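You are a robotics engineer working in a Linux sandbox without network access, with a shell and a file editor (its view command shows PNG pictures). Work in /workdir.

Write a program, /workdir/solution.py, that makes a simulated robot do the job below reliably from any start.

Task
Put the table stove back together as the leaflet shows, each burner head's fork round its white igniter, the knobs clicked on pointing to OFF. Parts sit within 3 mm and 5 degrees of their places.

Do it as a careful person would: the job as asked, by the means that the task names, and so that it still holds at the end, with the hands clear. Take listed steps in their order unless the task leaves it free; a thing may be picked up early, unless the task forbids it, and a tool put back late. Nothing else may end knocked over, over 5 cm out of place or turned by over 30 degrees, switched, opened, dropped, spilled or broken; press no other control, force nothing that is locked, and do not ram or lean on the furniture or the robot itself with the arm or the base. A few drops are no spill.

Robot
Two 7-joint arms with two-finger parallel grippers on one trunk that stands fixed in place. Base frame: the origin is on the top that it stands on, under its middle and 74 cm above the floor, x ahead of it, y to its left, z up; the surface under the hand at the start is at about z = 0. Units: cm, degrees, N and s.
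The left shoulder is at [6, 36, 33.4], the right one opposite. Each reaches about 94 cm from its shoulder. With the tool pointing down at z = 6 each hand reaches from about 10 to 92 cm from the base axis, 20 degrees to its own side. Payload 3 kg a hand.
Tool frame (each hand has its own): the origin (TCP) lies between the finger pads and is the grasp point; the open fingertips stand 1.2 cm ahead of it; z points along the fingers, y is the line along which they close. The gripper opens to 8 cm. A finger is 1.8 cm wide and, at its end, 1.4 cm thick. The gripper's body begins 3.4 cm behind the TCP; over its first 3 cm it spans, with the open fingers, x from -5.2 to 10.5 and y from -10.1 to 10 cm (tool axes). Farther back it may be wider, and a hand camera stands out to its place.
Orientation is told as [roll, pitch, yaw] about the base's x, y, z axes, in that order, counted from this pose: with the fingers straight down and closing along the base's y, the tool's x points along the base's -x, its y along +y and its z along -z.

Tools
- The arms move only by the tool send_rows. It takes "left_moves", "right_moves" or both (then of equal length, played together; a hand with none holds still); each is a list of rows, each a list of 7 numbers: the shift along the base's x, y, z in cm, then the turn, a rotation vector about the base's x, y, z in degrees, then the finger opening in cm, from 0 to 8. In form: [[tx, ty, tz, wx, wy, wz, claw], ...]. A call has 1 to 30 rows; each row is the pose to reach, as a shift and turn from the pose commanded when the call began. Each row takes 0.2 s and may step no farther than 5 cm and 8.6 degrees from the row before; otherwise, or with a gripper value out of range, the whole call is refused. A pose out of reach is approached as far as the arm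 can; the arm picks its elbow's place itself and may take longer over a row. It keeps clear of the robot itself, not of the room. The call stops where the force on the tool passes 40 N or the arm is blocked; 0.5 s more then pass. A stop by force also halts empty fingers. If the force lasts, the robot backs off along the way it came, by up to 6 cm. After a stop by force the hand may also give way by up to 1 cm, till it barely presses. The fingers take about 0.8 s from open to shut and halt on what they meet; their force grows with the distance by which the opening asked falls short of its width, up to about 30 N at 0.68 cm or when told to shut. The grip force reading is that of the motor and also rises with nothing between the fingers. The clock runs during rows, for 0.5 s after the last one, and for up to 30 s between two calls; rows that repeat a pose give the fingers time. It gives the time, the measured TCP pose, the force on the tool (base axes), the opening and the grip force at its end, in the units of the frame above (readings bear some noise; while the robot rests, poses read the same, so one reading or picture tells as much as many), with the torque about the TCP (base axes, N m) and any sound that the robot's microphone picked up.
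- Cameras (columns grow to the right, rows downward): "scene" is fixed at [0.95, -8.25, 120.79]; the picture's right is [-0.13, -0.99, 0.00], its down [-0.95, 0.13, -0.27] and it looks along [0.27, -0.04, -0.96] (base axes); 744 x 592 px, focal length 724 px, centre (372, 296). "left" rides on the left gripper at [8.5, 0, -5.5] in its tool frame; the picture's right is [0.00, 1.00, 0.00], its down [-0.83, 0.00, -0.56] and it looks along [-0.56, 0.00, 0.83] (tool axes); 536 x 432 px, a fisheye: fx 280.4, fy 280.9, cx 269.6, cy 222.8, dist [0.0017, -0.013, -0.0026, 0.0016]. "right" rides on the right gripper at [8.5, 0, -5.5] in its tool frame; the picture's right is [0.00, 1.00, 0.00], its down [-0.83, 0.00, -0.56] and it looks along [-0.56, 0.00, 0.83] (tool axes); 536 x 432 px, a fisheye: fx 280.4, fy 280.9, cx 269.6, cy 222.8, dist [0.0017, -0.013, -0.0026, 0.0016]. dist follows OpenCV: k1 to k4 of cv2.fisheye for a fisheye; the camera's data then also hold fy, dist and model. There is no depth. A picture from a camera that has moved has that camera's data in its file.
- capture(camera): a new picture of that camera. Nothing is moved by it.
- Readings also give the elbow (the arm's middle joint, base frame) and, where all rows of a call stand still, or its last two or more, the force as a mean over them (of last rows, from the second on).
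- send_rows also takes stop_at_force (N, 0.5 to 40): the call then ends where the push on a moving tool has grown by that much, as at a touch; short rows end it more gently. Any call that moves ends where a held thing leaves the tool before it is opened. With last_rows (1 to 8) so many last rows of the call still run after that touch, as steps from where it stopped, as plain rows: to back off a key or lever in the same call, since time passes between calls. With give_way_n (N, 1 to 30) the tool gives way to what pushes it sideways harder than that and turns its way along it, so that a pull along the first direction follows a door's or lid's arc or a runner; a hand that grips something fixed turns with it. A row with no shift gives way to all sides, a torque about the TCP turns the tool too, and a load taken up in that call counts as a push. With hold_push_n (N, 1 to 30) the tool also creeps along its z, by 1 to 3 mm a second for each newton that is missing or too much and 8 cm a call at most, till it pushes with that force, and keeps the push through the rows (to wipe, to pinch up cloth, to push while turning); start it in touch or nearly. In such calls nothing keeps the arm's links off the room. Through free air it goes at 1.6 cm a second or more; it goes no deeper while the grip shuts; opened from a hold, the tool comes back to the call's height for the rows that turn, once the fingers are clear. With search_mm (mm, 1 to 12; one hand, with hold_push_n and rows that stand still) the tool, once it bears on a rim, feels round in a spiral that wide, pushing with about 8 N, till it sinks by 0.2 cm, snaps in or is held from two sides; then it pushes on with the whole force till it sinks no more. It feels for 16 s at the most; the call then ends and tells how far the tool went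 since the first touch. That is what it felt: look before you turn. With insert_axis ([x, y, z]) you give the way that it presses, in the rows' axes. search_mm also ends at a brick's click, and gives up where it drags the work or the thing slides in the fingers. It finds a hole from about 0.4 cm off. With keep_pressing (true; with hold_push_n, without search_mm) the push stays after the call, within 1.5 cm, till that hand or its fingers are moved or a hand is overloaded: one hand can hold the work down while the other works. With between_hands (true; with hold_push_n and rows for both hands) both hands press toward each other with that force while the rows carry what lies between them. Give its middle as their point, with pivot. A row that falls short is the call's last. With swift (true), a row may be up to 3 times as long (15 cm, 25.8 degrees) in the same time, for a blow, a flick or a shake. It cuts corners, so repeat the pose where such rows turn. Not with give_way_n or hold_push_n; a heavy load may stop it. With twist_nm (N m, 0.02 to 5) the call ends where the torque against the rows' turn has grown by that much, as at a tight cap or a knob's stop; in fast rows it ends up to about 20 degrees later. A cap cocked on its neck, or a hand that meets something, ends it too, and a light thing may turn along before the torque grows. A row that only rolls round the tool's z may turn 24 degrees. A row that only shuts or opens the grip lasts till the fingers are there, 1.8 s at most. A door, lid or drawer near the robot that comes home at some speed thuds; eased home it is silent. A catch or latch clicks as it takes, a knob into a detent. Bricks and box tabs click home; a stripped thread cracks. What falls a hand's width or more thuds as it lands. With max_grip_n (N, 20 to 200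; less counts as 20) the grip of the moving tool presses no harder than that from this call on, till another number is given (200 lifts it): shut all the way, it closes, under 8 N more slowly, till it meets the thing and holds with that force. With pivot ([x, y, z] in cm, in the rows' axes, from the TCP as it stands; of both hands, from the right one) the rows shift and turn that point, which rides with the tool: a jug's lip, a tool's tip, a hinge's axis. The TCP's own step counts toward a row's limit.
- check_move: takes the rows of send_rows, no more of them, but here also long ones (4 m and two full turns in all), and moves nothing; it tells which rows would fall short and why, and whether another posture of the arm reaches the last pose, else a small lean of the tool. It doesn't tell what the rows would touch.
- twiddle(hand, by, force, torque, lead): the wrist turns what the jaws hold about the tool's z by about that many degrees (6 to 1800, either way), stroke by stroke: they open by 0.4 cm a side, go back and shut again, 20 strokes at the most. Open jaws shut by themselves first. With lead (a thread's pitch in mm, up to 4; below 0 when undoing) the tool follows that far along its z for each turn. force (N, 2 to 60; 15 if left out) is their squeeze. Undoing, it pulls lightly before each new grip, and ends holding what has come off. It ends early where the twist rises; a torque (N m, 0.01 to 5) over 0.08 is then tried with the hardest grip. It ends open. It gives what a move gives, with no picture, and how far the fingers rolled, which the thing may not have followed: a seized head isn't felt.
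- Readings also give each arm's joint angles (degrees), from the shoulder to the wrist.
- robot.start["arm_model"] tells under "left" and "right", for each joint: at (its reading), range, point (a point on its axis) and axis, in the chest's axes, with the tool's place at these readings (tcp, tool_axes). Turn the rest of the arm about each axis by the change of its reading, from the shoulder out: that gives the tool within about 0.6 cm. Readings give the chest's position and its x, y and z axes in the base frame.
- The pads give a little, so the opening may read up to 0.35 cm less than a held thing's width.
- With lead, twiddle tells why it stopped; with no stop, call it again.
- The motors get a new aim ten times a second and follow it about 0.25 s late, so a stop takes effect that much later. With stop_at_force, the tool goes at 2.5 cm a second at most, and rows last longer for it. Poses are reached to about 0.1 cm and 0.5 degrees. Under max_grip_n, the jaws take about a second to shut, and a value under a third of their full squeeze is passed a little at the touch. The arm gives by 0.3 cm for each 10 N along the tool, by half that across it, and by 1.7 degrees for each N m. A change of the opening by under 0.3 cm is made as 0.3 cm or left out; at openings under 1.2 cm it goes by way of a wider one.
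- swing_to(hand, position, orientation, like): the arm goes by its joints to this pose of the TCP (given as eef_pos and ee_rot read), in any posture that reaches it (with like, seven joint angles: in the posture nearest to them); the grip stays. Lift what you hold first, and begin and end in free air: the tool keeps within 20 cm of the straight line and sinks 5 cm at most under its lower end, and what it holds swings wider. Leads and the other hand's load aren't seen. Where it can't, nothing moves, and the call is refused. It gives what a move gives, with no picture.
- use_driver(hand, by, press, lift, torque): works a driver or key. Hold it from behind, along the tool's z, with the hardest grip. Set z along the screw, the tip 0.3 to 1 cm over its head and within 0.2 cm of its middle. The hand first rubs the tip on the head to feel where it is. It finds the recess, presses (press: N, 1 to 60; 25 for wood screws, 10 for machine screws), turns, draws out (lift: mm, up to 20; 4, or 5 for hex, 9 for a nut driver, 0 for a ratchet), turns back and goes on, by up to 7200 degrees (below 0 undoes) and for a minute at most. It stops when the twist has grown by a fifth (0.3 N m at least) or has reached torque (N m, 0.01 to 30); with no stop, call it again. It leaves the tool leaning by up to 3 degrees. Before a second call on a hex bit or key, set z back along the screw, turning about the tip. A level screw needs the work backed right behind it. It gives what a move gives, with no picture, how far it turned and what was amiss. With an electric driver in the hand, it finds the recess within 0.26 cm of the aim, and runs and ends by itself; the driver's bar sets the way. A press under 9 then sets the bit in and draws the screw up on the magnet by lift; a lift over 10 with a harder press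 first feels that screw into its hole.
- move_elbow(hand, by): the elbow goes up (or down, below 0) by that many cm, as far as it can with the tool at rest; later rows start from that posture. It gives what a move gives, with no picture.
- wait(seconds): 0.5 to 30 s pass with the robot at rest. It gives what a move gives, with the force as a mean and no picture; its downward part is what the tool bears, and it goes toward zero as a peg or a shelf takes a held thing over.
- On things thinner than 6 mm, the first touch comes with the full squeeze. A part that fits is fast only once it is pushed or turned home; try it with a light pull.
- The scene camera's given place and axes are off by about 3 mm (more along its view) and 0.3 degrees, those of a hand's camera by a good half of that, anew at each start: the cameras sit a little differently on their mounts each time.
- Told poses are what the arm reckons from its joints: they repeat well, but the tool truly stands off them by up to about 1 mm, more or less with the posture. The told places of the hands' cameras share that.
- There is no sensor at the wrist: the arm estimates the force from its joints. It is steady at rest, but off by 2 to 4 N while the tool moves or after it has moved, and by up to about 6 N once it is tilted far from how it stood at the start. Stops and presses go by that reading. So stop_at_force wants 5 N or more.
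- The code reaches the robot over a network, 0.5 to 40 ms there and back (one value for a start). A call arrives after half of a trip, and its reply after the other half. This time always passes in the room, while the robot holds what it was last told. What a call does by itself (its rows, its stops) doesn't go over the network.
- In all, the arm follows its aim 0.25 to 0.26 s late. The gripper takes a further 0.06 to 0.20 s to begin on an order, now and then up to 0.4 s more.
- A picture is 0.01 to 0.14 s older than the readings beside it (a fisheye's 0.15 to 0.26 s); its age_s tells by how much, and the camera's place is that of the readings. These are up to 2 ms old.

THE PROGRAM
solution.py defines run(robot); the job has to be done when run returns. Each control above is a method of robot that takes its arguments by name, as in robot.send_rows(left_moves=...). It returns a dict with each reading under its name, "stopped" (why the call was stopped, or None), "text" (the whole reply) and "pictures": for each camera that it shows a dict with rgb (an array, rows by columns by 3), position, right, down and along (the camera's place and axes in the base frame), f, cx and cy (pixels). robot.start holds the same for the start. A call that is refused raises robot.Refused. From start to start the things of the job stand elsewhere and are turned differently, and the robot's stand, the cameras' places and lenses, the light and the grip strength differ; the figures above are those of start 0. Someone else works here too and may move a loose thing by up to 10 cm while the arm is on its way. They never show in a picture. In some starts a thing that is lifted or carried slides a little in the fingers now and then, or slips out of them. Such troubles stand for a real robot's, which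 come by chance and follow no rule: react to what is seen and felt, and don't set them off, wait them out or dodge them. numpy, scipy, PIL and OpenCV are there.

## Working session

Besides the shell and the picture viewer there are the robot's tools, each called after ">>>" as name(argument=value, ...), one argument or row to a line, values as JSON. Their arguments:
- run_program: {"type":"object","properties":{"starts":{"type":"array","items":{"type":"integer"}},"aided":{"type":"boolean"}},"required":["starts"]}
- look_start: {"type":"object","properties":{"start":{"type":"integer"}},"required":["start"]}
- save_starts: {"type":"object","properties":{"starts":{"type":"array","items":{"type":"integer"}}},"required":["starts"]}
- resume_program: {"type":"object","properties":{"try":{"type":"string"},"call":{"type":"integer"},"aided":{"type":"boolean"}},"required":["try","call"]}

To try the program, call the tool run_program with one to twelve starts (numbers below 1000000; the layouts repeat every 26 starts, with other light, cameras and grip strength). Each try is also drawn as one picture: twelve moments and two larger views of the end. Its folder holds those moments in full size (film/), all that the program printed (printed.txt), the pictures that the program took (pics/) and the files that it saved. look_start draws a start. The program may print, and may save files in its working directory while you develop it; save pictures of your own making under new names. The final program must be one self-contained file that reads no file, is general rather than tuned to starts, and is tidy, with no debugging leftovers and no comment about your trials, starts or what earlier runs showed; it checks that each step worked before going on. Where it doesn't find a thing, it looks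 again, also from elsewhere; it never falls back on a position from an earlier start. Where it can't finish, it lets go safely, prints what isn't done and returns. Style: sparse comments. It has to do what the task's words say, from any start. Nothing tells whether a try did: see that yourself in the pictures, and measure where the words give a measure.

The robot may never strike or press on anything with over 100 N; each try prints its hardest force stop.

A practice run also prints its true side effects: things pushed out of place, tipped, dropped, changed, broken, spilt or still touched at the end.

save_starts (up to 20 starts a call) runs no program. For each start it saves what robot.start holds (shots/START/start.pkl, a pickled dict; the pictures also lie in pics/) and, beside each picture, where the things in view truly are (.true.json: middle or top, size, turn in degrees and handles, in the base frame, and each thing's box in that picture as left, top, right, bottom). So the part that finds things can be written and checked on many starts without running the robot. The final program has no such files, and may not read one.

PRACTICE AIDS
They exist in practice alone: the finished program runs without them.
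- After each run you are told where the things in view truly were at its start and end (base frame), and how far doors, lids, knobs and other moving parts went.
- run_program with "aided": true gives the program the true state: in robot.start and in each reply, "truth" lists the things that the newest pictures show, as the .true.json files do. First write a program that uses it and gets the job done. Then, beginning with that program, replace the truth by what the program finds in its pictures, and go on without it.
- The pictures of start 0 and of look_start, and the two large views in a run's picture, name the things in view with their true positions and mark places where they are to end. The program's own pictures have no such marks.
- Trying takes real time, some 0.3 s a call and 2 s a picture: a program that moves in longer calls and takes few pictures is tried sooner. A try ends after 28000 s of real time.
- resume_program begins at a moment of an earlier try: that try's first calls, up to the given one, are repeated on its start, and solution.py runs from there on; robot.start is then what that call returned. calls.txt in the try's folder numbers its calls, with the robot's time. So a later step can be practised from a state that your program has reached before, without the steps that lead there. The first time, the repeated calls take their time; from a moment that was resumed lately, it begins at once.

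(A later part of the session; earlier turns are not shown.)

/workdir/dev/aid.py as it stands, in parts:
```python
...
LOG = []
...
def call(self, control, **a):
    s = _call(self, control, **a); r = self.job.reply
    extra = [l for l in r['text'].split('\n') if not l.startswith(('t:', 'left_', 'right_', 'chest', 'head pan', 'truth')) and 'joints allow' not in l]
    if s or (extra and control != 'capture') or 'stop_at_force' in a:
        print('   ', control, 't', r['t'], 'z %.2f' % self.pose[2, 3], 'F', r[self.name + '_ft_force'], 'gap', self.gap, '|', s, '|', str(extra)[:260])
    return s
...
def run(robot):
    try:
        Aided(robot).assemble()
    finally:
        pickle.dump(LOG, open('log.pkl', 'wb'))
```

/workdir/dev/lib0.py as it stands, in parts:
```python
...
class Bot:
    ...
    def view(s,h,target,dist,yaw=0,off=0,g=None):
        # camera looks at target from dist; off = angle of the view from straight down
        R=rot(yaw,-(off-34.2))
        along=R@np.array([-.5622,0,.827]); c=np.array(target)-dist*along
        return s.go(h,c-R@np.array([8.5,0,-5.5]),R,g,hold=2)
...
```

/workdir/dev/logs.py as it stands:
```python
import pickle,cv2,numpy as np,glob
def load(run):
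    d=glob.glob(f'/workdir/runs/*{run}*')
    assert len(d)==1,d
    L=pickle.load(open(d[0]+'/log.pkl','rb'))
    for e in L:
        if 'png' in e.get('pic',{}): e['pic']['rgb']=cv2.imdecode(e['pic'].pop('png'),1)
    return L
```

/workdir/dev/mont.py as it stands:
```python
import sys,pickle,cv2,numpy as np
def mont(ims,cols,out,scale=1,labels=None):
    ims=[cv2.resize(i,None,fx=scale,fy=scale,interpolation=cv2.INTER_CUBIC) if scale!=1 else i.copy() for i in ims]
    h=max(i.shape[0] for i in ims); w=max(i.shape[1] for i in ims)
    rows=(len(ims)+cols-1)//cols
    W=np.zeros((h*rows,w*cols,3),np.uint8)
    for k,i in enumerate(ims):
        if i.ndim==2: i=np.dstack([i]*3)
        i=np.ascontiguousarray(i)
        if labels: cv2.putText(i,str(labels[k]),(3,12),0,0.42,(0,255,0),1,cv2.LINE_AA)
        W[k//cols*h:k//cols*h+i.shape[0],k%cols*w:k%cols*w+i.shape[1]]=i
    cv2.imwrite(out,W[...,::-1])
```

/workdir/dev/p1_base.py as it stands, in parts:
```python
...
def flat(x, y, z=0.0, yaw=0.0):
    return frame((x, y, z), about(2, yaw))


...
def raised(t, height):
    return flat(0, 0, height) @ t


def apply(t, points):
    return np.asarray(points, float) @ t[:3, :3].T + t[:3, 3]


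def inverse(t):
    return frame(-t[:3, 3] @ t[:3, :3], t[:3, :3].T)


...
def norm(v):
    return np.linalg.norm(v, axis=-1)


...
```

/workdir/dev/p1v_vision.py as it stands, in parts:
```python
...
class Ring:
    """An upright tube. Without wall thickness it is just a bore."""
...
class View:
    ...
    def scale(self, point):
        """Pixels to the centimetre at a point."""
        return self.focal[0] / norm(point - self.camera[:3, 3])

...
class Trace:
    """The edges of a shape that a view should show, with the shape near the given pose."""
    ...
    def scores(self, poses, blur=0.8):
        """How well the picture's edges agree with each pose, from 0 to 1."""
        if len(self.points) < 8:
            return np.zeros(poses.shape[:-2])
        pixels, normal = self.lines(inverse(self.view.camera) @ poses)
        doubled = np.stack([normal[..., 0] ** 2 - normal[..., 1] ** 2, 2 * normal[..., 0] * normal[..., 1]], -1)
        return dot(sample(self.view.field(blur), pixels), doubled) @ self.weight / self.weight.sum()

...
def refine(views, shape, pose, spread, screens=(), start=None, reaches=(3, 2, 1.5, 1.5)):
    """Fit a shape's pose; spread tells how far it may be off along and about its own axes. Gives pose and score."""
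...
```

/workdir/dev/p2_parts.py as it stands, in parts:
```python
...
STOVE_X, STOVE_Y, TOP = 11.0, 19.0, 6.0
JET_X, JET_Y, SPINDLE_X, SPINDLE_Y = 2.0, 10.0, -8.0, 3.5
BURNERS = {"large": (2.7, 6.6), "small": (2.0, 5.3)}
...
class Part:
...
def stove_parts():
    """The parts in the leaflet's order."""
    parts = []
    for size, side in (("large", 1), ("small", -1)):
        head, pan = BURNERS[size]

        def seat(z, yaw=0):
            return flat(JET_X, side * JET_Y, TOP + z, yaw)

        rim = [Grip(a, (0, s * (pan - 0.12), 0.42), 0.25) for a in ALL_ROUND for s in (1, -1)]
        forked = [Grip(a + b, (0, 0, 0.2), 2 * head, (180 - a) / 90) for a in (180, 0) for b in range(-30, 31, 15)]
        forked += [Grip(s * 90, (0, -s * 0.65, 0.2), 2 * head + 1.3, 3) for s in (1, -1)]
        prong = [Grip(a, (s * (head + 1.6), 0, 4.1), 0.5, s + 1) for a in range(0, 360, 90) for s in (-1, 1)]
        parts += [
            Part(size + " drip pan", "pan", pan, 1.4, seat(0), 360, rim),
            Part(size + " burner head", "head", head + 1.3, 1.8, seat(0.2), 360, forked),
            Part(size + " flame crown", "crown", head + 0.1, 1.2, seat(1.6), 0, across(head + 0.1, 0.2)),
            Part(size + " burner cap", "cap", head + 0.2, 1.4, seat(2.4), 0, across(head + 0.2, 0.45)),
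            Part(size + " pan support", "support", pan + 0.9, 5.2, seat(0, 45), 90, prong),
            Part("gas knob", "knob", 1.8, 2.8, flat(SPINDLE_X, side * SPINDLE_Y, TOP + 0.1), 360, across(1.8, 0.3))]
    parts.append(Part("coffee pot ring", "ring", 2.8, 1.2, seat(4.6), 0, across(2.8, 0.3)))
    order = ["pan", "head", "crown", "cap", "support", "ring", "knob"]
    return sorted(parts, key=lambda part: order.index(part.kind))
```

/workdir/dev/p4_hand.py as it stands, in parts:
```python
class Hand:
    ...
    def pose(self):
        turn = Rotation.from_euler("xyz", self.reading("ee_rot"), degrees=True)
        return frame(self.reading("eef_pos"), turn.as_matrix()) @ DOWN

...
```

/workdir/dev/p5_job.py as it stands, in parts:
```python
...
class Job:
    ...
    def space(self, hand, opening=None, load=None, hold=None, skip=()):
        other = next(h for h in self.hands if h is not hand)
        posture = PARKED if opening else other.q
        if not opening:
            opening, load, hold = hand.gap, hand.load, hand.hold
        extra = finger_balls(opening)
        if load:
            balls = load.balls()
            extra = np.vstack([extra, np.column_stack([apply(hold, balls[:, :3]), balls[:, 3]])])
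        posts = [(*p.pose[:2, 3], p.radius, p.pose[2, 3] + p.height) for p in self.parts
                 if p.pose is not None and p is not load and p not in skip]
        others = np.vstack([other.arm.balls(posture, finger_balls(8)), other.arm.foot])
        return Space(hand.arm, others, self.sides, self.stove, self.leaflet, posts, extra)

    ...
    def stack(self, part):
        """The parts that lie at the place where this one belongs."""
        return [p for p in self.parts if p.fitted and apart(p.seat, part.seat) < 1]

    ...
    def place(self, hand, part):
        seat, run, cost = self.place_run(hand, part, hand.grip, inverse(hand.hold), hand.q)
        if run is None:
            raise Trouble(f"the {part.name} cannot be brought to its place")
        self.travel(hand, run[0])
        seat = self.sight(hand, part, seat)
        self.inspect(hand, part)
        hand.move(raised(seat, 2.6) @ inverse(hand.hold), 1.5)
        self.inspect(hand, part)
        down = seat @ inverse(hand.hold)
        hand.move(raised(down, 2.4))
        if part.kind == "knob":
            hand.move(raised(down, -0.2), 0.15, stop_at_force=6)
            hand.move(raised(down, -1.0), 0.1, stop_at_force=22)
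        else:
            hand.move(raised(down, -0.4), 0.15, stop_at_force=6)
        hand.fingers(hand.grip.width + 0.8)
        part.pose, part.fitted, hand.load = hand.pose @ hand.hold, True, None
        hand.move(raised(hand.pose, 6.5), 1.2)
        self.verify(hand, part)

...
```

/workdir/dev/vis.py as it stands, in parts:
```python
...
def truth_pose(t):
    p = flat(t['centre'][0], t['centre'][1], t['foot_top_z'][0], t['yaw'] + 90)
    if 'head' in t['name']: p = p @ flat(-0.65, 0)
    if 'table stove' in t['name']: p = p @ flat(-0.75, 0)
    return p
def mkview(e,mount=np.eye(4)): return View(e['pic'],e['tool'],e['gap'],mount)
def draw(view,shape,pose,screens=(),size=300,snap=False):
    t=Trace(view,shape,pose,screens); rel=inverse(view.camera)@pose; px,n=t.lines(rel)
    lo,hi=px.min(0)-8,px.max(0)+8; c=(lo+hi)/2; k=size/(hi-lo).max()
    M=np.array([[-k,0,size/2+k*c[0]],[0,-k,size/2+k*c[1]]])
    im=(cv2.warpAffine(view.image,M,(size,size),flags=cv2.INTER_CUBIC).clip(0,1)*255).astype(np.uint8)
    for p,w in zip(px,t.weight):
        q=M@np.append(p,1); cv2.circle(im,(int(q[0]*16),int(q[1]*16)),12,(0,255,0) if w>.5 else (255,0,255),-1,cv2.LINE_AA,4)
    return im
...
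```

View /tmp/a.png

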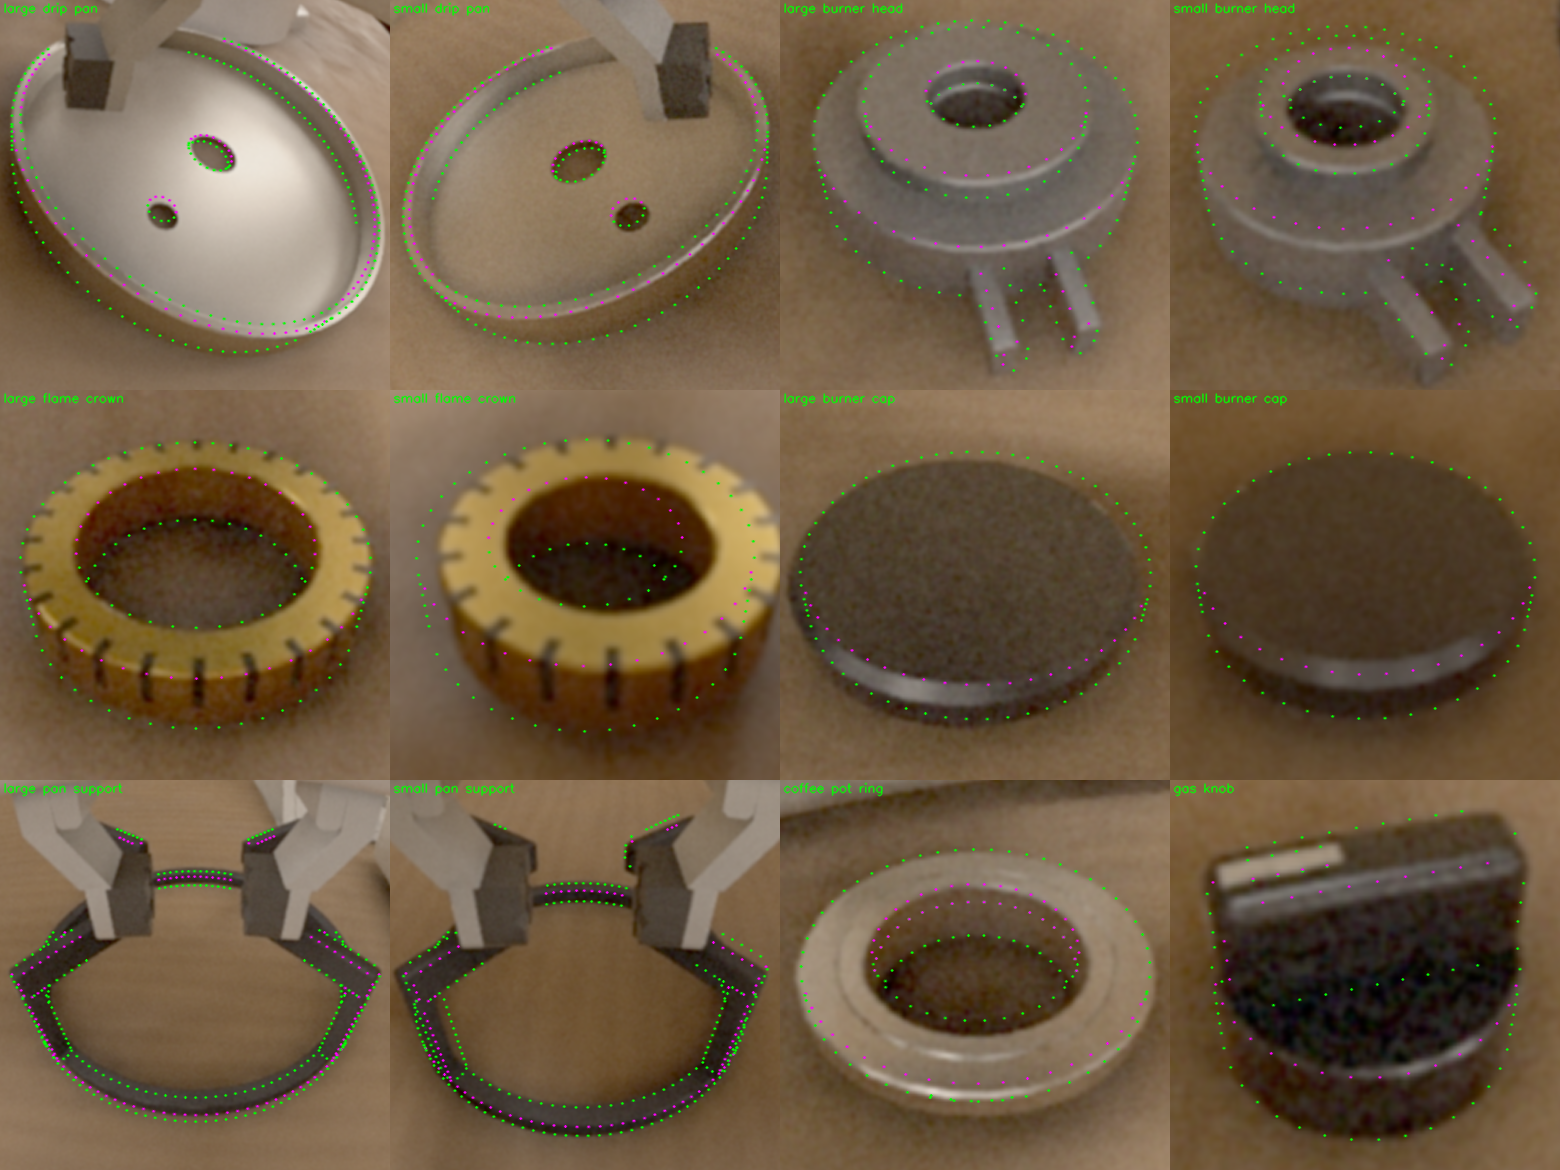

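```bash
cd /workdir; cat >> dev/p1v_vision.py <<'E'
def grid(*axes):
    """All combinations of steps; each axis is (how far either way, step)."""
    steps = [np.arange(-int(far / step), int(far / step) + 1) * step for far, step in axes]
    return np.stack(np.meshgrid(*steps, indexing="ij"), -1).reshape(-1, len(axes))


def nudges(v):
    poses = np.tile(np.eye(4), (len(v), 1, 1))
    poses[:, :3, 3], poses[:, :3, :3] = v[:, :3], Rotation.from_rotvec(v[:, 3:], degrees=True).as_matrix()
    return poses


def search(view, shape, pose, far, screens=()):
    """The shift of a shape, within far, at which its edges show best."""
    trace = Trace(view, shape, pose, screens, 150)
    v = np.pad(grid(*[(far, 1.2 / view.scale(pose[:3, 3]))] * 2), ((0, 0), (0, 4)))
    return v[(trace.scores(pose @ nudges(v)) - 0.05 * (norm(v) / far) ** 2).argmax()]


E
cat > /tmp/a.py <<'E'
exec(open('/workdir/dev/vis.py').read())
L=load('009_start2'); ims=[];lab=[]
S=truth_pose(L[6]['truth'][0]) if L[6]['truth'][0]['name']=='table stove' else None
F={'jetL':([Ring(0,.7,0,2,.3)],(2,10)),'jetS':([Ring(0,.7,0,2,.3)],(2,-10)),'ignL':([Ring(0,.3,0,1.7,.15)],(5.3,10)),'ignS':([Ring(0,.3,0,1.7,.15)],(4.6,-10)),'spL':([Ring(0,.3,0,1.3,.1)],(-8,3.6)),'spR':([Ring(0,.3,0,1.3,.1)],(-8,-3.6))}
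for i in range(6,12):
    e=L[i]; v=mkview(e); out=[]
    for n,(sh,xy) in F.items():
        p0=S@flat(*xy,6)
        if len(Trace(v,sh,p0).points)<8: out.append('      -       '); continue
        p,s=refine([v],sh,p0,(1,1,0,0,0,0),start=search(v,sh,p0,.6))
        out.append('%5.2f %6.2f %.1f'%(*(inverse(S)@p)[:2,3],s))
        if i in(7,8,10,11): ims.append(draw(v,sh,p,size=190)); lab.append(f'{i} {n}')
    print(i,e['cam'][0],'|'.join(out))
mont(ims,8,'/tmp/a.png',1,lab)
E
python3 /tmp/a.py
```

```text
6 l  1.78   9.76 0.8| 1.65 -10.08 0.9| 5.28   9.82 0.3| 4.61 -10.23 0.2|-8.16   3.69 0.5|-8.15  -3.55 0.7
7 l  1.85   9.88 0.7| 1.83  -9.95 0.8| 5.27   9.99 0.4| 4.62 -10.01 0.6|-8.07   3.84 0.6|-8.07  -3.30 0.7
8 l  1.89   9.56 0.8| 1.88 -10.30 1.0| 5.35   9.59 0.5| 4.58 -10.33 0.5|-8.07   3.56 0.6|-8.01  -3.67 0.8
9 r  2.14   9.63 0.9| 2.12 -10.48 0.9| 5.73   9.65 0.3| 4.86 -10.44 0.5|-7.87   3.55 0.6|-7.94  -3.77 0.7
10 r  2.37   9.81 0.8| 2.37 -10.37 0.9| 5.88   9.86 0.5| 5.18 -10.42 0.6|-7.67   3.49 0.8|-7.77  -3.64 0.7
11 r  2.11   9.76 0.8| 2.12 -10.20 0.9| 5.54   9.76 0.4| 4.94 -10.38 0.5|-7.90   3.64 0.6|-7.94  -3.67 0.7
```

```bash
cd /workdir; python3 - <<'E'
s=open('dev/p2_parts.py').read()
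s=s.replace("2.0, 10.0, -8.0, 3.5","2.0, 10.0, -8.0, 3.6").replace("side * JET_Y, TOP","side * JET_Y - 0.25, TOP")
s=s.replace("0.5, s + 1) for a in range(0, 360, 90)","0.5, s + 1) for a in range(45, 360, 90)").replace("seat(0, 45)","seat(0)")
s=s.replace("seat(0.2)","seat(0.3)").replace("seat(1.6)","seat(1.4)").replace("seat(2.4)","seat(2.1)").replace("seat(4.6)","seat(4.4)").replace("0.12), 0.42)","0.12), 0.36)")
open('dev/p2_parts.py','w').write(s)
s=open('dev/p5_job.py').read()
s=s.replace("raised(down, -0.4), 0.15","raised(down, -0.6), 0.15")
s=s.replace('''        others = np.vstack([other''','''        if self.stove is not None and not any(p.fitted for p in skip):
            posts += [(*apply(self.stove @ p.seat, (x, 0, 0))[:2], 0.7, TOP + 2) for p in self.parts
                      if p.kind == "pan" and not p.fitted and p is not load for x in (0, 3)]
        others = np.vstack([other''')
open('dev/p5_job.py','w').write(s)
s=open('dev/aid.py').read()
s=s.replace("if s or (extra and control != 'capture') or 'stop_at_force' in a:","extra = [l for l in extra if not l.startswith('stopped')]\n    if s or extra:")
s=s.replace("'|', s, '|'","'|', s and s.split('): ')[-1][:60], '|'")
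s=s.replace("        pickle.dump(LOG, open('log.pkl', 'wb'))","        pickle.dump(LOG, open('log.pkl', 'wb'))\n        print(' ' * 1500)")
open('dev/aid.py','w').write(s)
E
cat > dev/build.sh <<'E'
#!/bin/bash
cd /workdir/dev
cat p1_base.py p2_parts.py p3_arm.py p4_hand.py p5_job.py "$@" > ../solution.py
python3 -c "import ast;ast.parse(open('/workdir/solution.py').read())"
E
dev/build.sh aid.py; cd /tmp; python3 /workdir/dev/tfake.py 4 | grep -v "^   \|in hand\|VERIFY" | cut -c1-150
```

```text
PLAN large drip pan [21. 33.] right 150 (0, -6.4799999999999995, 0.36) 0 cpu 0.7 t 0.0
PLAN small drip pan [ 34. -32.] left 165 (0, -5.18, 0.36) 0 cpu 0.9 t 0.0
PLAN large burner head [48. 50.] left 150 (0, 0, 0.2) 0 cpu 0.2 t 0.0
PLAN small burner head [ 33. -45.] left 195 (0, 0, 0.2) 22 cpu 0.7 t 0.0
PLAN large flame crown [ 18. -19.] left 30 (0, 0, 0.2) 0 cpu 0.6 t 0.0
PLAN small flame crown [17. 19.] right 195 (0, 0, 0.2) 0 cpu 0.5 t 0.0
PLAN large burner cap [59. 45.] left 30 (0, 0, 0.45) 0 cpu 0.4 t 0.0
PLAN small burner cap [ 51. -49.] right 225 (0, 0, 0.45) 0 cpu 0.2 t 0.0
PLAN large pan support [46. 31.] right 225 (-4.300000000000001, 0, 4.1) 0 cpu 0.2 t 0.0
PLAN small pan support [ 50. -34.] right 45 (-3.6, 0, 4.1) 0 cpu 0.1 t 0.0
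PLAN coffee pot ring [19.  7.] right 180 (0, 0, 0.3) 0 cpu 0.5 t 0.0
PLAN gas knob [16. -7.] left 210 (0, 0, 0.3) 0 cpu 0.3 t 0.0
PLAN gas knob [ 26. -16.] left 0 (0, 0, 0.3) 0 cpu 0.3 t 0.0
79 4581.099896713001
```

>>> run_program(
  starts=[4,6,8,9,10,11],
  aided=true,
)

```text
start 4: the program ran to its end; ended at 557 s after 448 calls; force stops 0; side effects: th drip small was dropped, not set down; th drip large was dropped, not set down; picture: runs/010_start4/film.png
truly, at the start (base frame, cm): table stove middle [43.3, -0.3, 4.0], turned -88.0 degrees; large drip pan middle [21.2, 32.9, 0.7], turned -170.0 degrees; large burner head middle [47.2, 49.8, 0.9], turned 83.0 degrees; large flame crown middle [17.8, -18.6, 0.6], turned 62.0 degrees; large burner cap middle [58.6, 44.9, 0.7], turned -115.0 degrees; large pan support middle [46.2, 31.3, 2.6], turned 175.0 degrees; small drip pan middle [34.1, -31.7, 0.7], turned 6.0 degrees; small burner head middle [33.4, -43.9, 0.9], turned -4.0 degrees; small flame crown middle [17.1, 18.8, 0.6], turned 174.0 degrees; small burner cap middle [50.8, -49.0, 0.7], turned -62.0 degrees; small pan support middle [49.6, -33.9, 2.6], turned -12.0 degrees; coffee pot ring middle [19.1, 7.2, 0.6], turned -29.0 degrees; gas knob middle [15.6, -7.4, 1.4], turned -17.0 degrees; gas knob middle [26.1, -15.5, 1.4], turned -59.0 degrees; leaflet middle [67.6, 0.1, 13.3], turned -90.0 degrees
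truly, at the end (base frame, cm): table stove middle [43.3, -0.3, 4.0], turned -88.0 degrees; large drip pan middle [44.3, 9.5, 6.7], turned -88.0 degrees; large burner head middle [44.9, 9.5, 7.2], turned -88.0 degrees; large flame crown middle [44.2, 9.4, 8.2], turned 91.0 degrees; large burner cap middle [44.3, 9.5, 8.9], turned -122.0 degrees; large pan support middle [44.2, 9.4, 8.6], turned -88.0 degrees; small drip pan middle [33.3, -32.1, 0.7], turned -3.0 degrees; small burner head middle [45.5, -10.6, 6.9], turned -88.0 degrees; small flame crown middle [45.0, -10.4, 8.2], turned 137.0 degrees; small burner cap middle [45.0, -10.2, 8.9], turned -16.0 degrees; small pan support middle [44.8, -10.5, 8.6], turned 2.0 degrees; coffee pot ring middle [45.0, -10.5, 11.1], turned -32.0 degrees; gas knob middle [34.5, 3.0, 7.5], turned -96.0 degrees; gas knob middle [34.7, -4.2, 7.5], turned -96.0 degrees
ot_top_z': [0.0, 2.8]}]
PLAN gas knob [16. -7.] left 210 (0, 0, 0.3) 0 cpu 0.7 t 490.0
  in hand [-0.02  0.1  -0.14] 15.0 tilt 3 gap 3.38
  in hand [ 0.02 -0.01  0.02] -0.2 tilt 3 gap 3.38
    send_rows t 514.0 z 8.68 F [1.2, 0.3, -1.8] gap 3.38 | the force on the tool changed by as much as was asked; the c | []
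    send_rows t 518.5 z 7.50 F [-0.2, -1.0, 1.7] gap 3.28 | the force on the tool changed by as much as was asked; the c | ['heard: snap']
VERIFY gas knob [0.07 0.01 0.  ] -8.0 tilt 0 [6.1, 8.9]
PLAN gas knob [ 26. -16.] left 195 (0, 0, 0.3) -12 cpu 1.5 t 522.6
  in hand [ 0.05 -0.08  0.03] -0.8 tilt 0 gap 3.38
  in hand [-0.11  0.06 -0.01] -0.0 tilt 0 gap 3.38
    send_rows t 548.0 z 7.94 F [0.2, -0.4, -0.7] gap 3.28 | the force on the tool changed by as much as was asked; the c | []
    send_rows t 550.4 z 7.80 F [-0.7, 0.2, -1.0] gap 3.28 | the force on the tool changed by as much as was asked; the c | ['heard: snap']
VERIFY gas knob [0.02 0.   0.  ] -8.0 tilt 0 [6.1, 8.9]

start 6: the program ran to its end; ended at 563 s after 434 calls; force stops 0; side effects: th drip small was dropped, not set down; th drip large was dropped, not set down; picture: runs/010_start6/film.png
truly, at the start (base frame, cm): table stove middle [41.9, 2.7, 4.0], turned -93.0 degrees; large drip pan middle [29.0, 32.5, 0.7], turned -160.0 degrees; large burner head middle [31.6, 50.7, 0.9], turned -58.0 degrees; large flame crown middle [14.4, -8.3, 0.6], turned 76.0 degrees; large burner cap middle [49.7, 46.7, 0.7], turned -91.0 degrees; large pan support middle [46.9, 32.5, 2.6], turned -90.0 degrees; small drip pan middle [10.0, -19.5, 0.7], turned -176.0 degrees; small burner head middle [36.7, -44.5, 0.9], turned 126.0 degrees; small flame crown middle [22.5, 16.6, 0.6], turned 51.0 degrees; small burner cap middle [40.6, -27.9, 0.7], turned 31.0 degrees; small pan support middle [60.9, -28.7, 2.6], turned -97.0 degrees; coffee pot ring middle [12.5, 2.7, 0.6], turned -27.0 degrees; gas knob middle [25.0, -1.8, 1.4], turned 73.0 degrees; gas knob middle [25.5, -20.7,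 1.4], turned -79.0 degrees; leaflet middle [66.1, 1.9, 13.3], turned -90.0 degrees
truly, at the end (base frame, cm): table stove middle [41.9, 2.7, 4.0], turned -93.0 degrees; large drip pan middle [28.0, 32.0, 0.7], turned -151.0 degrees; large burner head middle [44.4, 12.3, 6.9], turned -93.0 degrees; large flame crown middle [43.7, 12.4, 7.9], turned 132.0 degrees; large burner cap middle [43.7, 12.4, 8.7], turned -32.0 degrees; large pan support middle [43.7, 12.4, 8.6], turned 177.0 degrees; small drip pan middle [42.6, -7.7, 6.7], turned -93.0 degrees; small burner head middle [43.3, -7.7, 7.2], turned -93.0 degrees; small flame crown middle [42.6, -7.6, 8.2], turned 27.0 degrees; small burner cap middle [42.6, -7.6, 8.9], turned 26.0 degrees; small pan support middle [42.6, -7.6, 8.6], turned 87.0 degrees; coffee pot ring middle [42.7, -7.6, 11.1], turned -93.0 degrees; gas knob middle [25.0, -1.8, 1.4], turned 73.0 degrees; gas knob middle [33.0, -0.5, 7.5], turned -93.0 degrees
1  0.    0.  ] 0.0 tilt 0 [6.0, 11.2]
PLAN coffee pot ring [12.  3.] right 180 (0, 0, 0.3) 12 cpu 1.2 t 481.3
  in hand [-0.01  0.02 -0.03] 0.0 tilt 0 gap 5.54
  in hand [-0.02 -0.01  0.01] 0.0 tilt 0 gap 5.54
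    send_rows t 509.3 z 12.19 F [-0.4, 1.3, 2.2] gap 5.54 | the force on the tool changed by as much as was asked; the c | []
VERIFY coffee pot ring [0.09 0.01 0.1 ] 0.0 tilt 0 [10.5, 11.7]
no way to grip the gas knob
no way to grip the gas knob
no way to grip the gas knob
no way to grip the gas knob
PLAN gas knob [ 26. -21.] left 0 (0, 0, 0.3) 0 cpu 0.7 t 513.3
  in hand [ 0.11 -0.14 -0.05] -0.2 tilt 0 gap 3.53
  in hand [-0.04  0.    0.04] 0.0 tilt 0 gap 3.53
    send_rows t 553.3 z 7.70 F [-0.2, 0.3, -0.4] gap 3.53 | the force on the tool changed by as much as was asked; the c | []
    send_rows t 556.3 z 7.45 F [1.0, -1.3, -2.7] gap 3.53 | the force on the tool changed by as much as was asked; the c | ['heard: snap']
VERIFY gas knob [ 0.03 -0.06  0.  ] 0.0 tilt 0 [6.1, 8.9]

start 8: the program ran to its end; ended at 674 s after 524 calls; force stops 0; side effects: none; picture: runs/010_start8/film.png
truly, at the start (base frame, cm): table stove middle [43.7, -9.3, 4.0], turned -90.0 degrees; large drip pan middle [9.7, 21.0, 0.7], turned 14.0 degrees; large burner head middle [28.6, 44.2, 0.9], turned 91.0 degrees; large flame crown middle [25.3, -6.0, 0.6], turned -29.0 degrees; large burner cap middle [55.1, 40.9, 0.7], turned -23.0 degrees; large pan support middle [43.3, 21.3, 2.6], turned -67.0 degrees; small drip pan middle [22.7, -39.6, 0.7], turned -69.0 degrees; small burner head middle [37.4, -38.4, 0.9], turned -19.0 degrees; small flame crown middle [8.8, -11.3, 0.6], turned -58.0 degrees; small burner cap middle [48.7, -51.6, 0.7], turned -166.0 degrees; small pan support middle [48.6, -40.9, 2.6], turned 1.0 degrees; coffee pot ring middle [23.2, 7.4, 0.6], turned 102.0 degrees; gas knob middle [17.4, -4.4, 1.4], turned 76.0 degrees; gas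 knob middle [11.1, -18.3, 1.4], turned 133.0 degrees; leaflet middle [67.4, -8.0, 13.3], turned -90.0 degrees
truly, at the end (base frame, cm): table stove middle [43.7, -9.3, 4.0], turned -90.0 degrees; large drip pan middle [45.0, 0.5, 6.7], turned -90.0 degrees; large burner head middle [45.6, 0.4, 7.2], turned -91.0 degrees; large flame crown middle [44.9, 0.4, 8.2], turned -30.0 degrees; large burner cap middle [45.0, 0.5, 8.9], turned -90.0 degrees; large pan support middle [44.9, 0.4, 8.6], turned 0.0 degrees; small drip pan middle [44.9, -19.6, 6.7], turned -90.0 degrees; small burner head middle [37.3, -37.8, 0.9], turned -20.0 degrees; small flame crown middle [45.0, -19.6, 6.9], turned 30.0 degrees; small burner cap middle [45.0, -19.5, 8.7], turned 151.0 degrees; small pan support middle [45.0, -19.6, 8.6], turned 90.0 degrees; coffee pot ring middle [45.0, -19.5, 11.1], turned -30.0 degrees; gas knob middle [34.9, -5.7, 7.5], turned -90.0 degrees; gas knob middle [35.0, -12.9, 7.4], turned -99.0 degrees
.05 0.1 ] 0.0 tilt 0 [10.5, 11.7]
PLAN gas knob [17. -4.] left 225 (0, 0, 0.3) 0 cpu 0.7 t 597.0
  in hand [-0.    0.03  0.02] 0.0 tilt 0 gap 3.5
  in hand [ 0.    0.02 -0.04] 0.0 tilt 0 gap 3.5
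    send_rows t 629.2 z 7.67 F [-1.0, 0.8, 1.0] gap 3.5 | the force on the tool changed by as much as was asked; the c | []
    send_rows t 631.9 z 7.54 F [-3.0, 0.8, -0.9] gap 3.5 | the force on the tool changed by as much as was asked; the c | ['heard: snap']
VERIFY gas knob [-0.05  0.    0.  ] 0.0 tilt 0 [6.1, 8.9]
PLAN gas knob [ 11. -18.] left 15 (0, 0, 0.3) 12 cpu 1.8 t 636.0
  in hand [ 0.02 -0.03 -0.05] 0.2 tilt 0 gap 3.36
  in hand [0.01 0.06 0.08] 0.0 tilt 0 gap 3.36
    send_rows t 664.1 z 7.83 F [-2.4, 1.3, 1.9] gap 3.36 | the force on the tool changed by as much as was asked; the c | []
    send_rows t 667.2 z 7.60 F [-1.5, 2.4, 2.5] gap 3.26 | the force on the tool changed by as much as was asked; the c | ['heard: snap']
VERIFY gas knob [ 0.05  0.   -0.1 ] -9.0 tilt 0 [6.0, 8.8]

start 9: the program ran to its end; ended at 496 s after 363 calls; force stops 0; side effects: none; picture: runs/010_start9/film.png
truly, at the start (base frame, cm): table stove middle [36.5, 4.0, 4.0], turned -90.0 degrees; large burner head middle [38.4, 57.0, 0.9], turned -176.0 degrees; large flame crown middle [18.3, -6.8, 0.6], turned 65.0 degrees; large burner cap middle [55.7, 42.5, 0.7], turned -70.0 degrees; large pan support middle [41.7, 36.5, 2.6], turned -92.0 degrees; small drip pan middle [28.4, -23.8, 0.7], turned -162.0 degrees; small burner head middle [32.8, -38.2, 0.9], turned 36.0 degrees; small flame crown middle [19.9, 9.0, 0.6], turned -147.0 degrees; small burner cap middle [44.9, -39.4, 0.7], turned 98.0 degrees; small pan support middle [47.9, -26.4, 2.6], turned -74.0 degrees; coffee pot ring middle [19.0, 26.8, 0.6], turned 82.0 degrees; gas knob middle [7.6, 17.5, 1.4], turned 90.0 degrees; gas knob middle [17.2, 19.2, 1.4], turned -84.0 degrees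; leaflet middle [59.7, 4.7, 13.3], turned -90.0 degrees
truly, at the end (base frame, cm): table stove middle [36.5, 4.0, 4.0], turned -90.0 degrees; large drip pan middle [37.7, 13.7, 6.7], turned -90.0 degrees; large burner head middle [38.4, 13.7, 7.2], turned -90.0 degrees; large flame crown middle [37.8, 13.7, 8.2], turned 118.0 degrees; large burner cap middle [37.7, 13.7, 8.9], turned 180.0 degrees; large pan support middle [37.7, 13.8, 8.6], turned -180.0 degrees; small drip pan middle [37.7, -6.2, 6.7], turned -89.0 degrees; small burner head middle [38.4, -6.3, 7.2], turned -90.0 degrees; small flame crown middle [37.7, -6.2, 8.2], turned 135.0 degrees; small burner cap middle [37.7, -6.2, 8.9], turned 106.0 degrees; small pan support middle [37.7, -6.3, 8.6], turned -90.0 degrees; coffee pot ring middle [19.0, 26.8, 0.6], turned 82.0 degrees; gas knob middle [7.6, 17.5, 1.4], turned 90.0 degrees; gas knob middle [27.7, 0.4, 7.6], turned -91.0 degrees
s knob [ 8. 18.] right 165 (0, 0, 0.3) -24 cpu 2.5 t 436.6
the right arm refused a move: it found no way there; nothing moved
PLAN gas knob [ 8. 18.] right 165 (0, 0, 0.3) -24 cpu 2.3 t 448.0
the right arm refused a move: it found no way there; nothing moved
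PLAN gas knob [ 8. 18.] right 165 (0, 0, 0.3) -24 cpu 2.3 t 452.7
the right arm refused a move: it found no way there; nothing moved
PLAN gas knob [ 8. 18.] right 165 (0, 0, 0.3) -24 cpu 2.4 t 457.3
the right arm refused a move: it found no way there; nothing moved
PLAN gas knob [17. 19.] right 0 (0, 0, 0.3) 0 cpu 0.5 t 462.1
  in hand [-0.11 -0.08 -0.01] -0.2 tilt 0 gap 3.52
  in hand [ 0.03 -0.02  0.02] 0.1 tilt 0 gap 3.52
    send_rows t 486.7 z 8.76 F [-1.1, -1.9, 0.1] gap 3.52 | the force on the tool changed by as much as was asked; the c | []
    send_rows t 489.1 z 8.61 F [-1.7, -2.3, 7.5] gap 3.52 | the force on the tool changed by as much as was asked; the c | []
VERIFY gas knob [-0.05  0.    0.1 ] -1.0 tilt 0 [6.2, 9.0]

start 10: the program ran to its end; ended at 522 s after 384 calls; force stops 0; side effects: none; picture: runs/010_start10/film.png
truly, at the start (base frame, cm): table stove middle [43.3, -18.8, 4.0], turned -87.0 degrees; large drip pan middle [26.8, 16.2, 0.7], turned 168.0 degrees; large burner head middle [36.1, 30.8, 0.9], turned 127.0 degrees; large flame crown middle [23.8, -12.4, 0.6], turned -67.0 degrees; large burner cap middle [39.5, 18.7, 0.7], turned -173.0 degrees; large pan support middle [53.9, 15.4, 2.6], turned -104.0 degrees; small drip pan middle [18.2, -57.8, 0.7], turned -178.0 degrees; small burner head middle [29.5, -66.3, 0.9], turned 162.0 degrees; small flame crown middle [14.3, -11.2, 0.6], turned 22.0 degrees; small burner cap middle [24.1, -44.3, 0.7], turned -80.0 degrees; small pan support middle [45.2, -49.8, 2.6], turned -84.0 degrees; coffee pot ring middle [22.5, -27.9, 0.6], turned 85.0 degrees; gas knob middle [20.1, -3.2, 1.4], turned 157.0 degrees; gas knob middle [30.5, -52.2, 1.4], turned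 174.0 degrees; leaflet middle [67.4, -18.0, 13.3], turned -90.0 degrees
truly, at the end (base frame, cm): table stove middle [43.3, -18.8, 4.0], turned -87.0 degrees; large drip pan middle [44.1, -9.0, 6.7], turned -87.0 degrees; large burner head middle [44.7, -9.0, 7.2], turned -87.0 degrees; large flame crown middle [44.0, -9.1, 8.2], turned -41.0 degrees; large burner cap middle [44.0, -9.0, 8.9], turned -163.0 degrees; large pan support middle [44.1, -9.1, 8.6], turned -87.0 degrees; small drip pan middle [45.1, -28.9, 6.7], turned -87.0 degrees; small burner head middle [45.7, -29.0, 7.2], turned -87.0 degrees; small flame crown middle [45.1, -29.0, 8.2], turned 48.0 degrees; small burner cap middle [45.1, -28.9, 8.9], turned -87.0 degrees; small pan support middle [45.1, -29.0, 8.6], turned -87.0 degrees; coffee pot ring middle [45.1, -28.9, 11.1], turned 108.0 degrees; gas knob middle [34.4, -15.6, 7.5], turned -87.0 degrees; gas knob middle [34.8, -22.8, 7.5], turned -87.0 degrees
 0.07 0.1 ] 0.0 tilt 0 [10.5, 11.7]
PLAN gas knob [20. -3.] left 240 (0, 0, 0.3) 0 cpu 1.2 t 433.8
  in hand [0.04 0.06 0.04] 1.2 tilt 0 gap 3.49
  in hand [ 0.02 -0.07 -0.05] -0.5 tilt 0 gap 3.49
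    send_rows t 463.1 z 8.73 F [-0.9, -0.7, 1.1] gap 3.49 | the force on the tool changed by as much as was asked; the c | []
    send_rows t 467.8 z 7.62 F [-0.5, 1.4, -2.0] gap 3.48 | the force on the tool changed by as much as was asked; the c | ['heard: snap']
VERIFY gas knob [0.03 0.06 0.  ] 0.0 tilt 0 [6.1, 8.9]
PLAN gas knob [ 30. -52.] right 285 (0, 0, 0.3) 0 cpu 3.7 t 471.9
  in hand [-0.02 -0.02 -0.01] 0.2 tilt 0 gap 3.58
  in hand [0.05 0.04 0.03] 0.0 tilt 0 gap 3.58
    send_rows t 511.7 z 8.40 F [-0.4, 1.9, -0.2] gap 3.58 | the force on the tool changed by as much as was asked; the c | []
    send_rows t 515.2 z 7.70 F [0.1, 5.0, -1.5] gap 3.58 | the force on the tool changed by as much as was asked; the c | ['heard: snap']
VERIFY gas knob [0.05 0.05 0.  ] 0.0 tilt 0 [6.1, 8.9]

start 11: the program ran to its end; ended at 548 s after 424 calls; force stops 0; side effects: none; picture: runs/010_start11/film.png
truly, at the start (base frame, cm): table stove middle [42.2, 1.3, 4.0], turned -96.0 degrees; large drip pan middle [22.1, 42.5, 0.7], turned 152.0 degrees; large burner head middle [14.1, 18.8, 0.9], turned -89.0 degrees; large flame crown middle [13.1, -16.6, 0.6], turned 173.0 degrees; large burner cap middle [49.4, 48.1, 0.7], turned 91.0 degrees; large pan support middle [47.6, 32.9, 2.6], turned -86.0 degrees; small drip pan middle [22.5, -27.9, 0.7], turned -80.0 degrees; small burner head middle [30.1, -45.4, 0.9], turned 3.0 degrees; small flame crown middle [28.4, 28.5, 0.6], turned -171.0 degrees; small burner cap middle [33.4, -31.9, 0.7], turned -10.0 degrees; small pan support middle [48.0, -30.9, 2.6], turned -97.0 degrees; coffee pot ring middle [21.8, -8.5, 0.6], turned 72.0 degrees; gas knob middle [12.4, 0.0, 1.4], turned 163.0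 degrees; gas knob middle [12.7, -9.2, 1.4], turned 78.0 degrees; leaflet middle [67.6, -0.4, 13.3], turned -90.0 degrees
truly, at the end (base frame, cm): table stove middle [42.2, 1.3, 4.0], turned -96.0 degrees; large drip pan middle [44.4, 10.8, 6.7], turned -96.0 degrees; large burner head middle [45.1, 10.8, 7.2], turned -96.0 degrees; large flame crown middle [44.4, 10.9, 8.2], turned -141.0 degrees; large burner cap middle [44.4, 10.8, 8.9], turned 54.0 degrees; large pan support middle [44.5, 10.8, 8.6], turned 174.0 degrees; small drip pan middle [42.3, -9.0, 6.7], turned -96.0 degrees; small burner head middle [43.0, -9.1, 7.2], turned -96.0 degrees; small flame crown middle [42.4, -9.0, 8.2], turned 115.0 degrees; small burner cap middle [42.5, -9.1, 9.5], turned 68.0 degrees; small pan support middle [42.4, -9.1, 8.6], turned -6.0 degrees; coffee pot ring middle [42.4, -9.0, 11.1], turned 50.0 degrees; gas knob middle [33.9, 5.8, 7.5], turned -86.0 degrees; gas knob middle [33.1, -1.3, 7.5], turned -96.0 degrees
3 0.1 ] 0.0 tilt 0 [10.5, 11.7]
PLAN gas knob [12.  0.] right 165 (0, 0, 0.3) -36 cpu 2.2 t 465.2
  in hand [ 0.01 -0.01  0.01] 0.1 tilt 0 gap 3.37
  in hand [0.01 0.06 0.  ] 0.0 tilt 0 gap 3.37
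    send_rows t 497.6 z 8.03 F [-0.2, -3.5, 1.4] gap 3.37 | the force on the tool changed by as much as was asked; the c | []
    send_rows t 500.5 z 7.72 F [-3.3, -3.9, 1.4] gap 3.3 | the force on the tool changed by as much as was asked; the c | ['heard: snap']
VERIFY gas knob [-0.07 -0.    0.  ] 10.0 tilt 0 [6.1, 8.9]
PLAN gas knob [13. -9.] left 285 (0, 0, 0.3) 0 cpu 0.5 t 504.6
  in hand [-0.11  0.04  0.01] 0.2 tilt 0 gap 3.59
  in hand [0.05 0.01 0.  ] 0.0 tilt 0 gap 3.59
    send_rows t 537.0 z 8.69 F [0.1, -0.5, 1.5] gap 3.59 | the force on the tool changed by as much as was asked; the c | []
    send_rows t 541.5 z 7.56 F [-1.3, 2.5, 0.8] gap 3.59 | the force on the tool changed by as much as was asked; the c | ['heard: snap']
VERIFY gas knob [-0.03  0.06  0.  ] 0.0 tilt 0 [6.1, 8.9]
```

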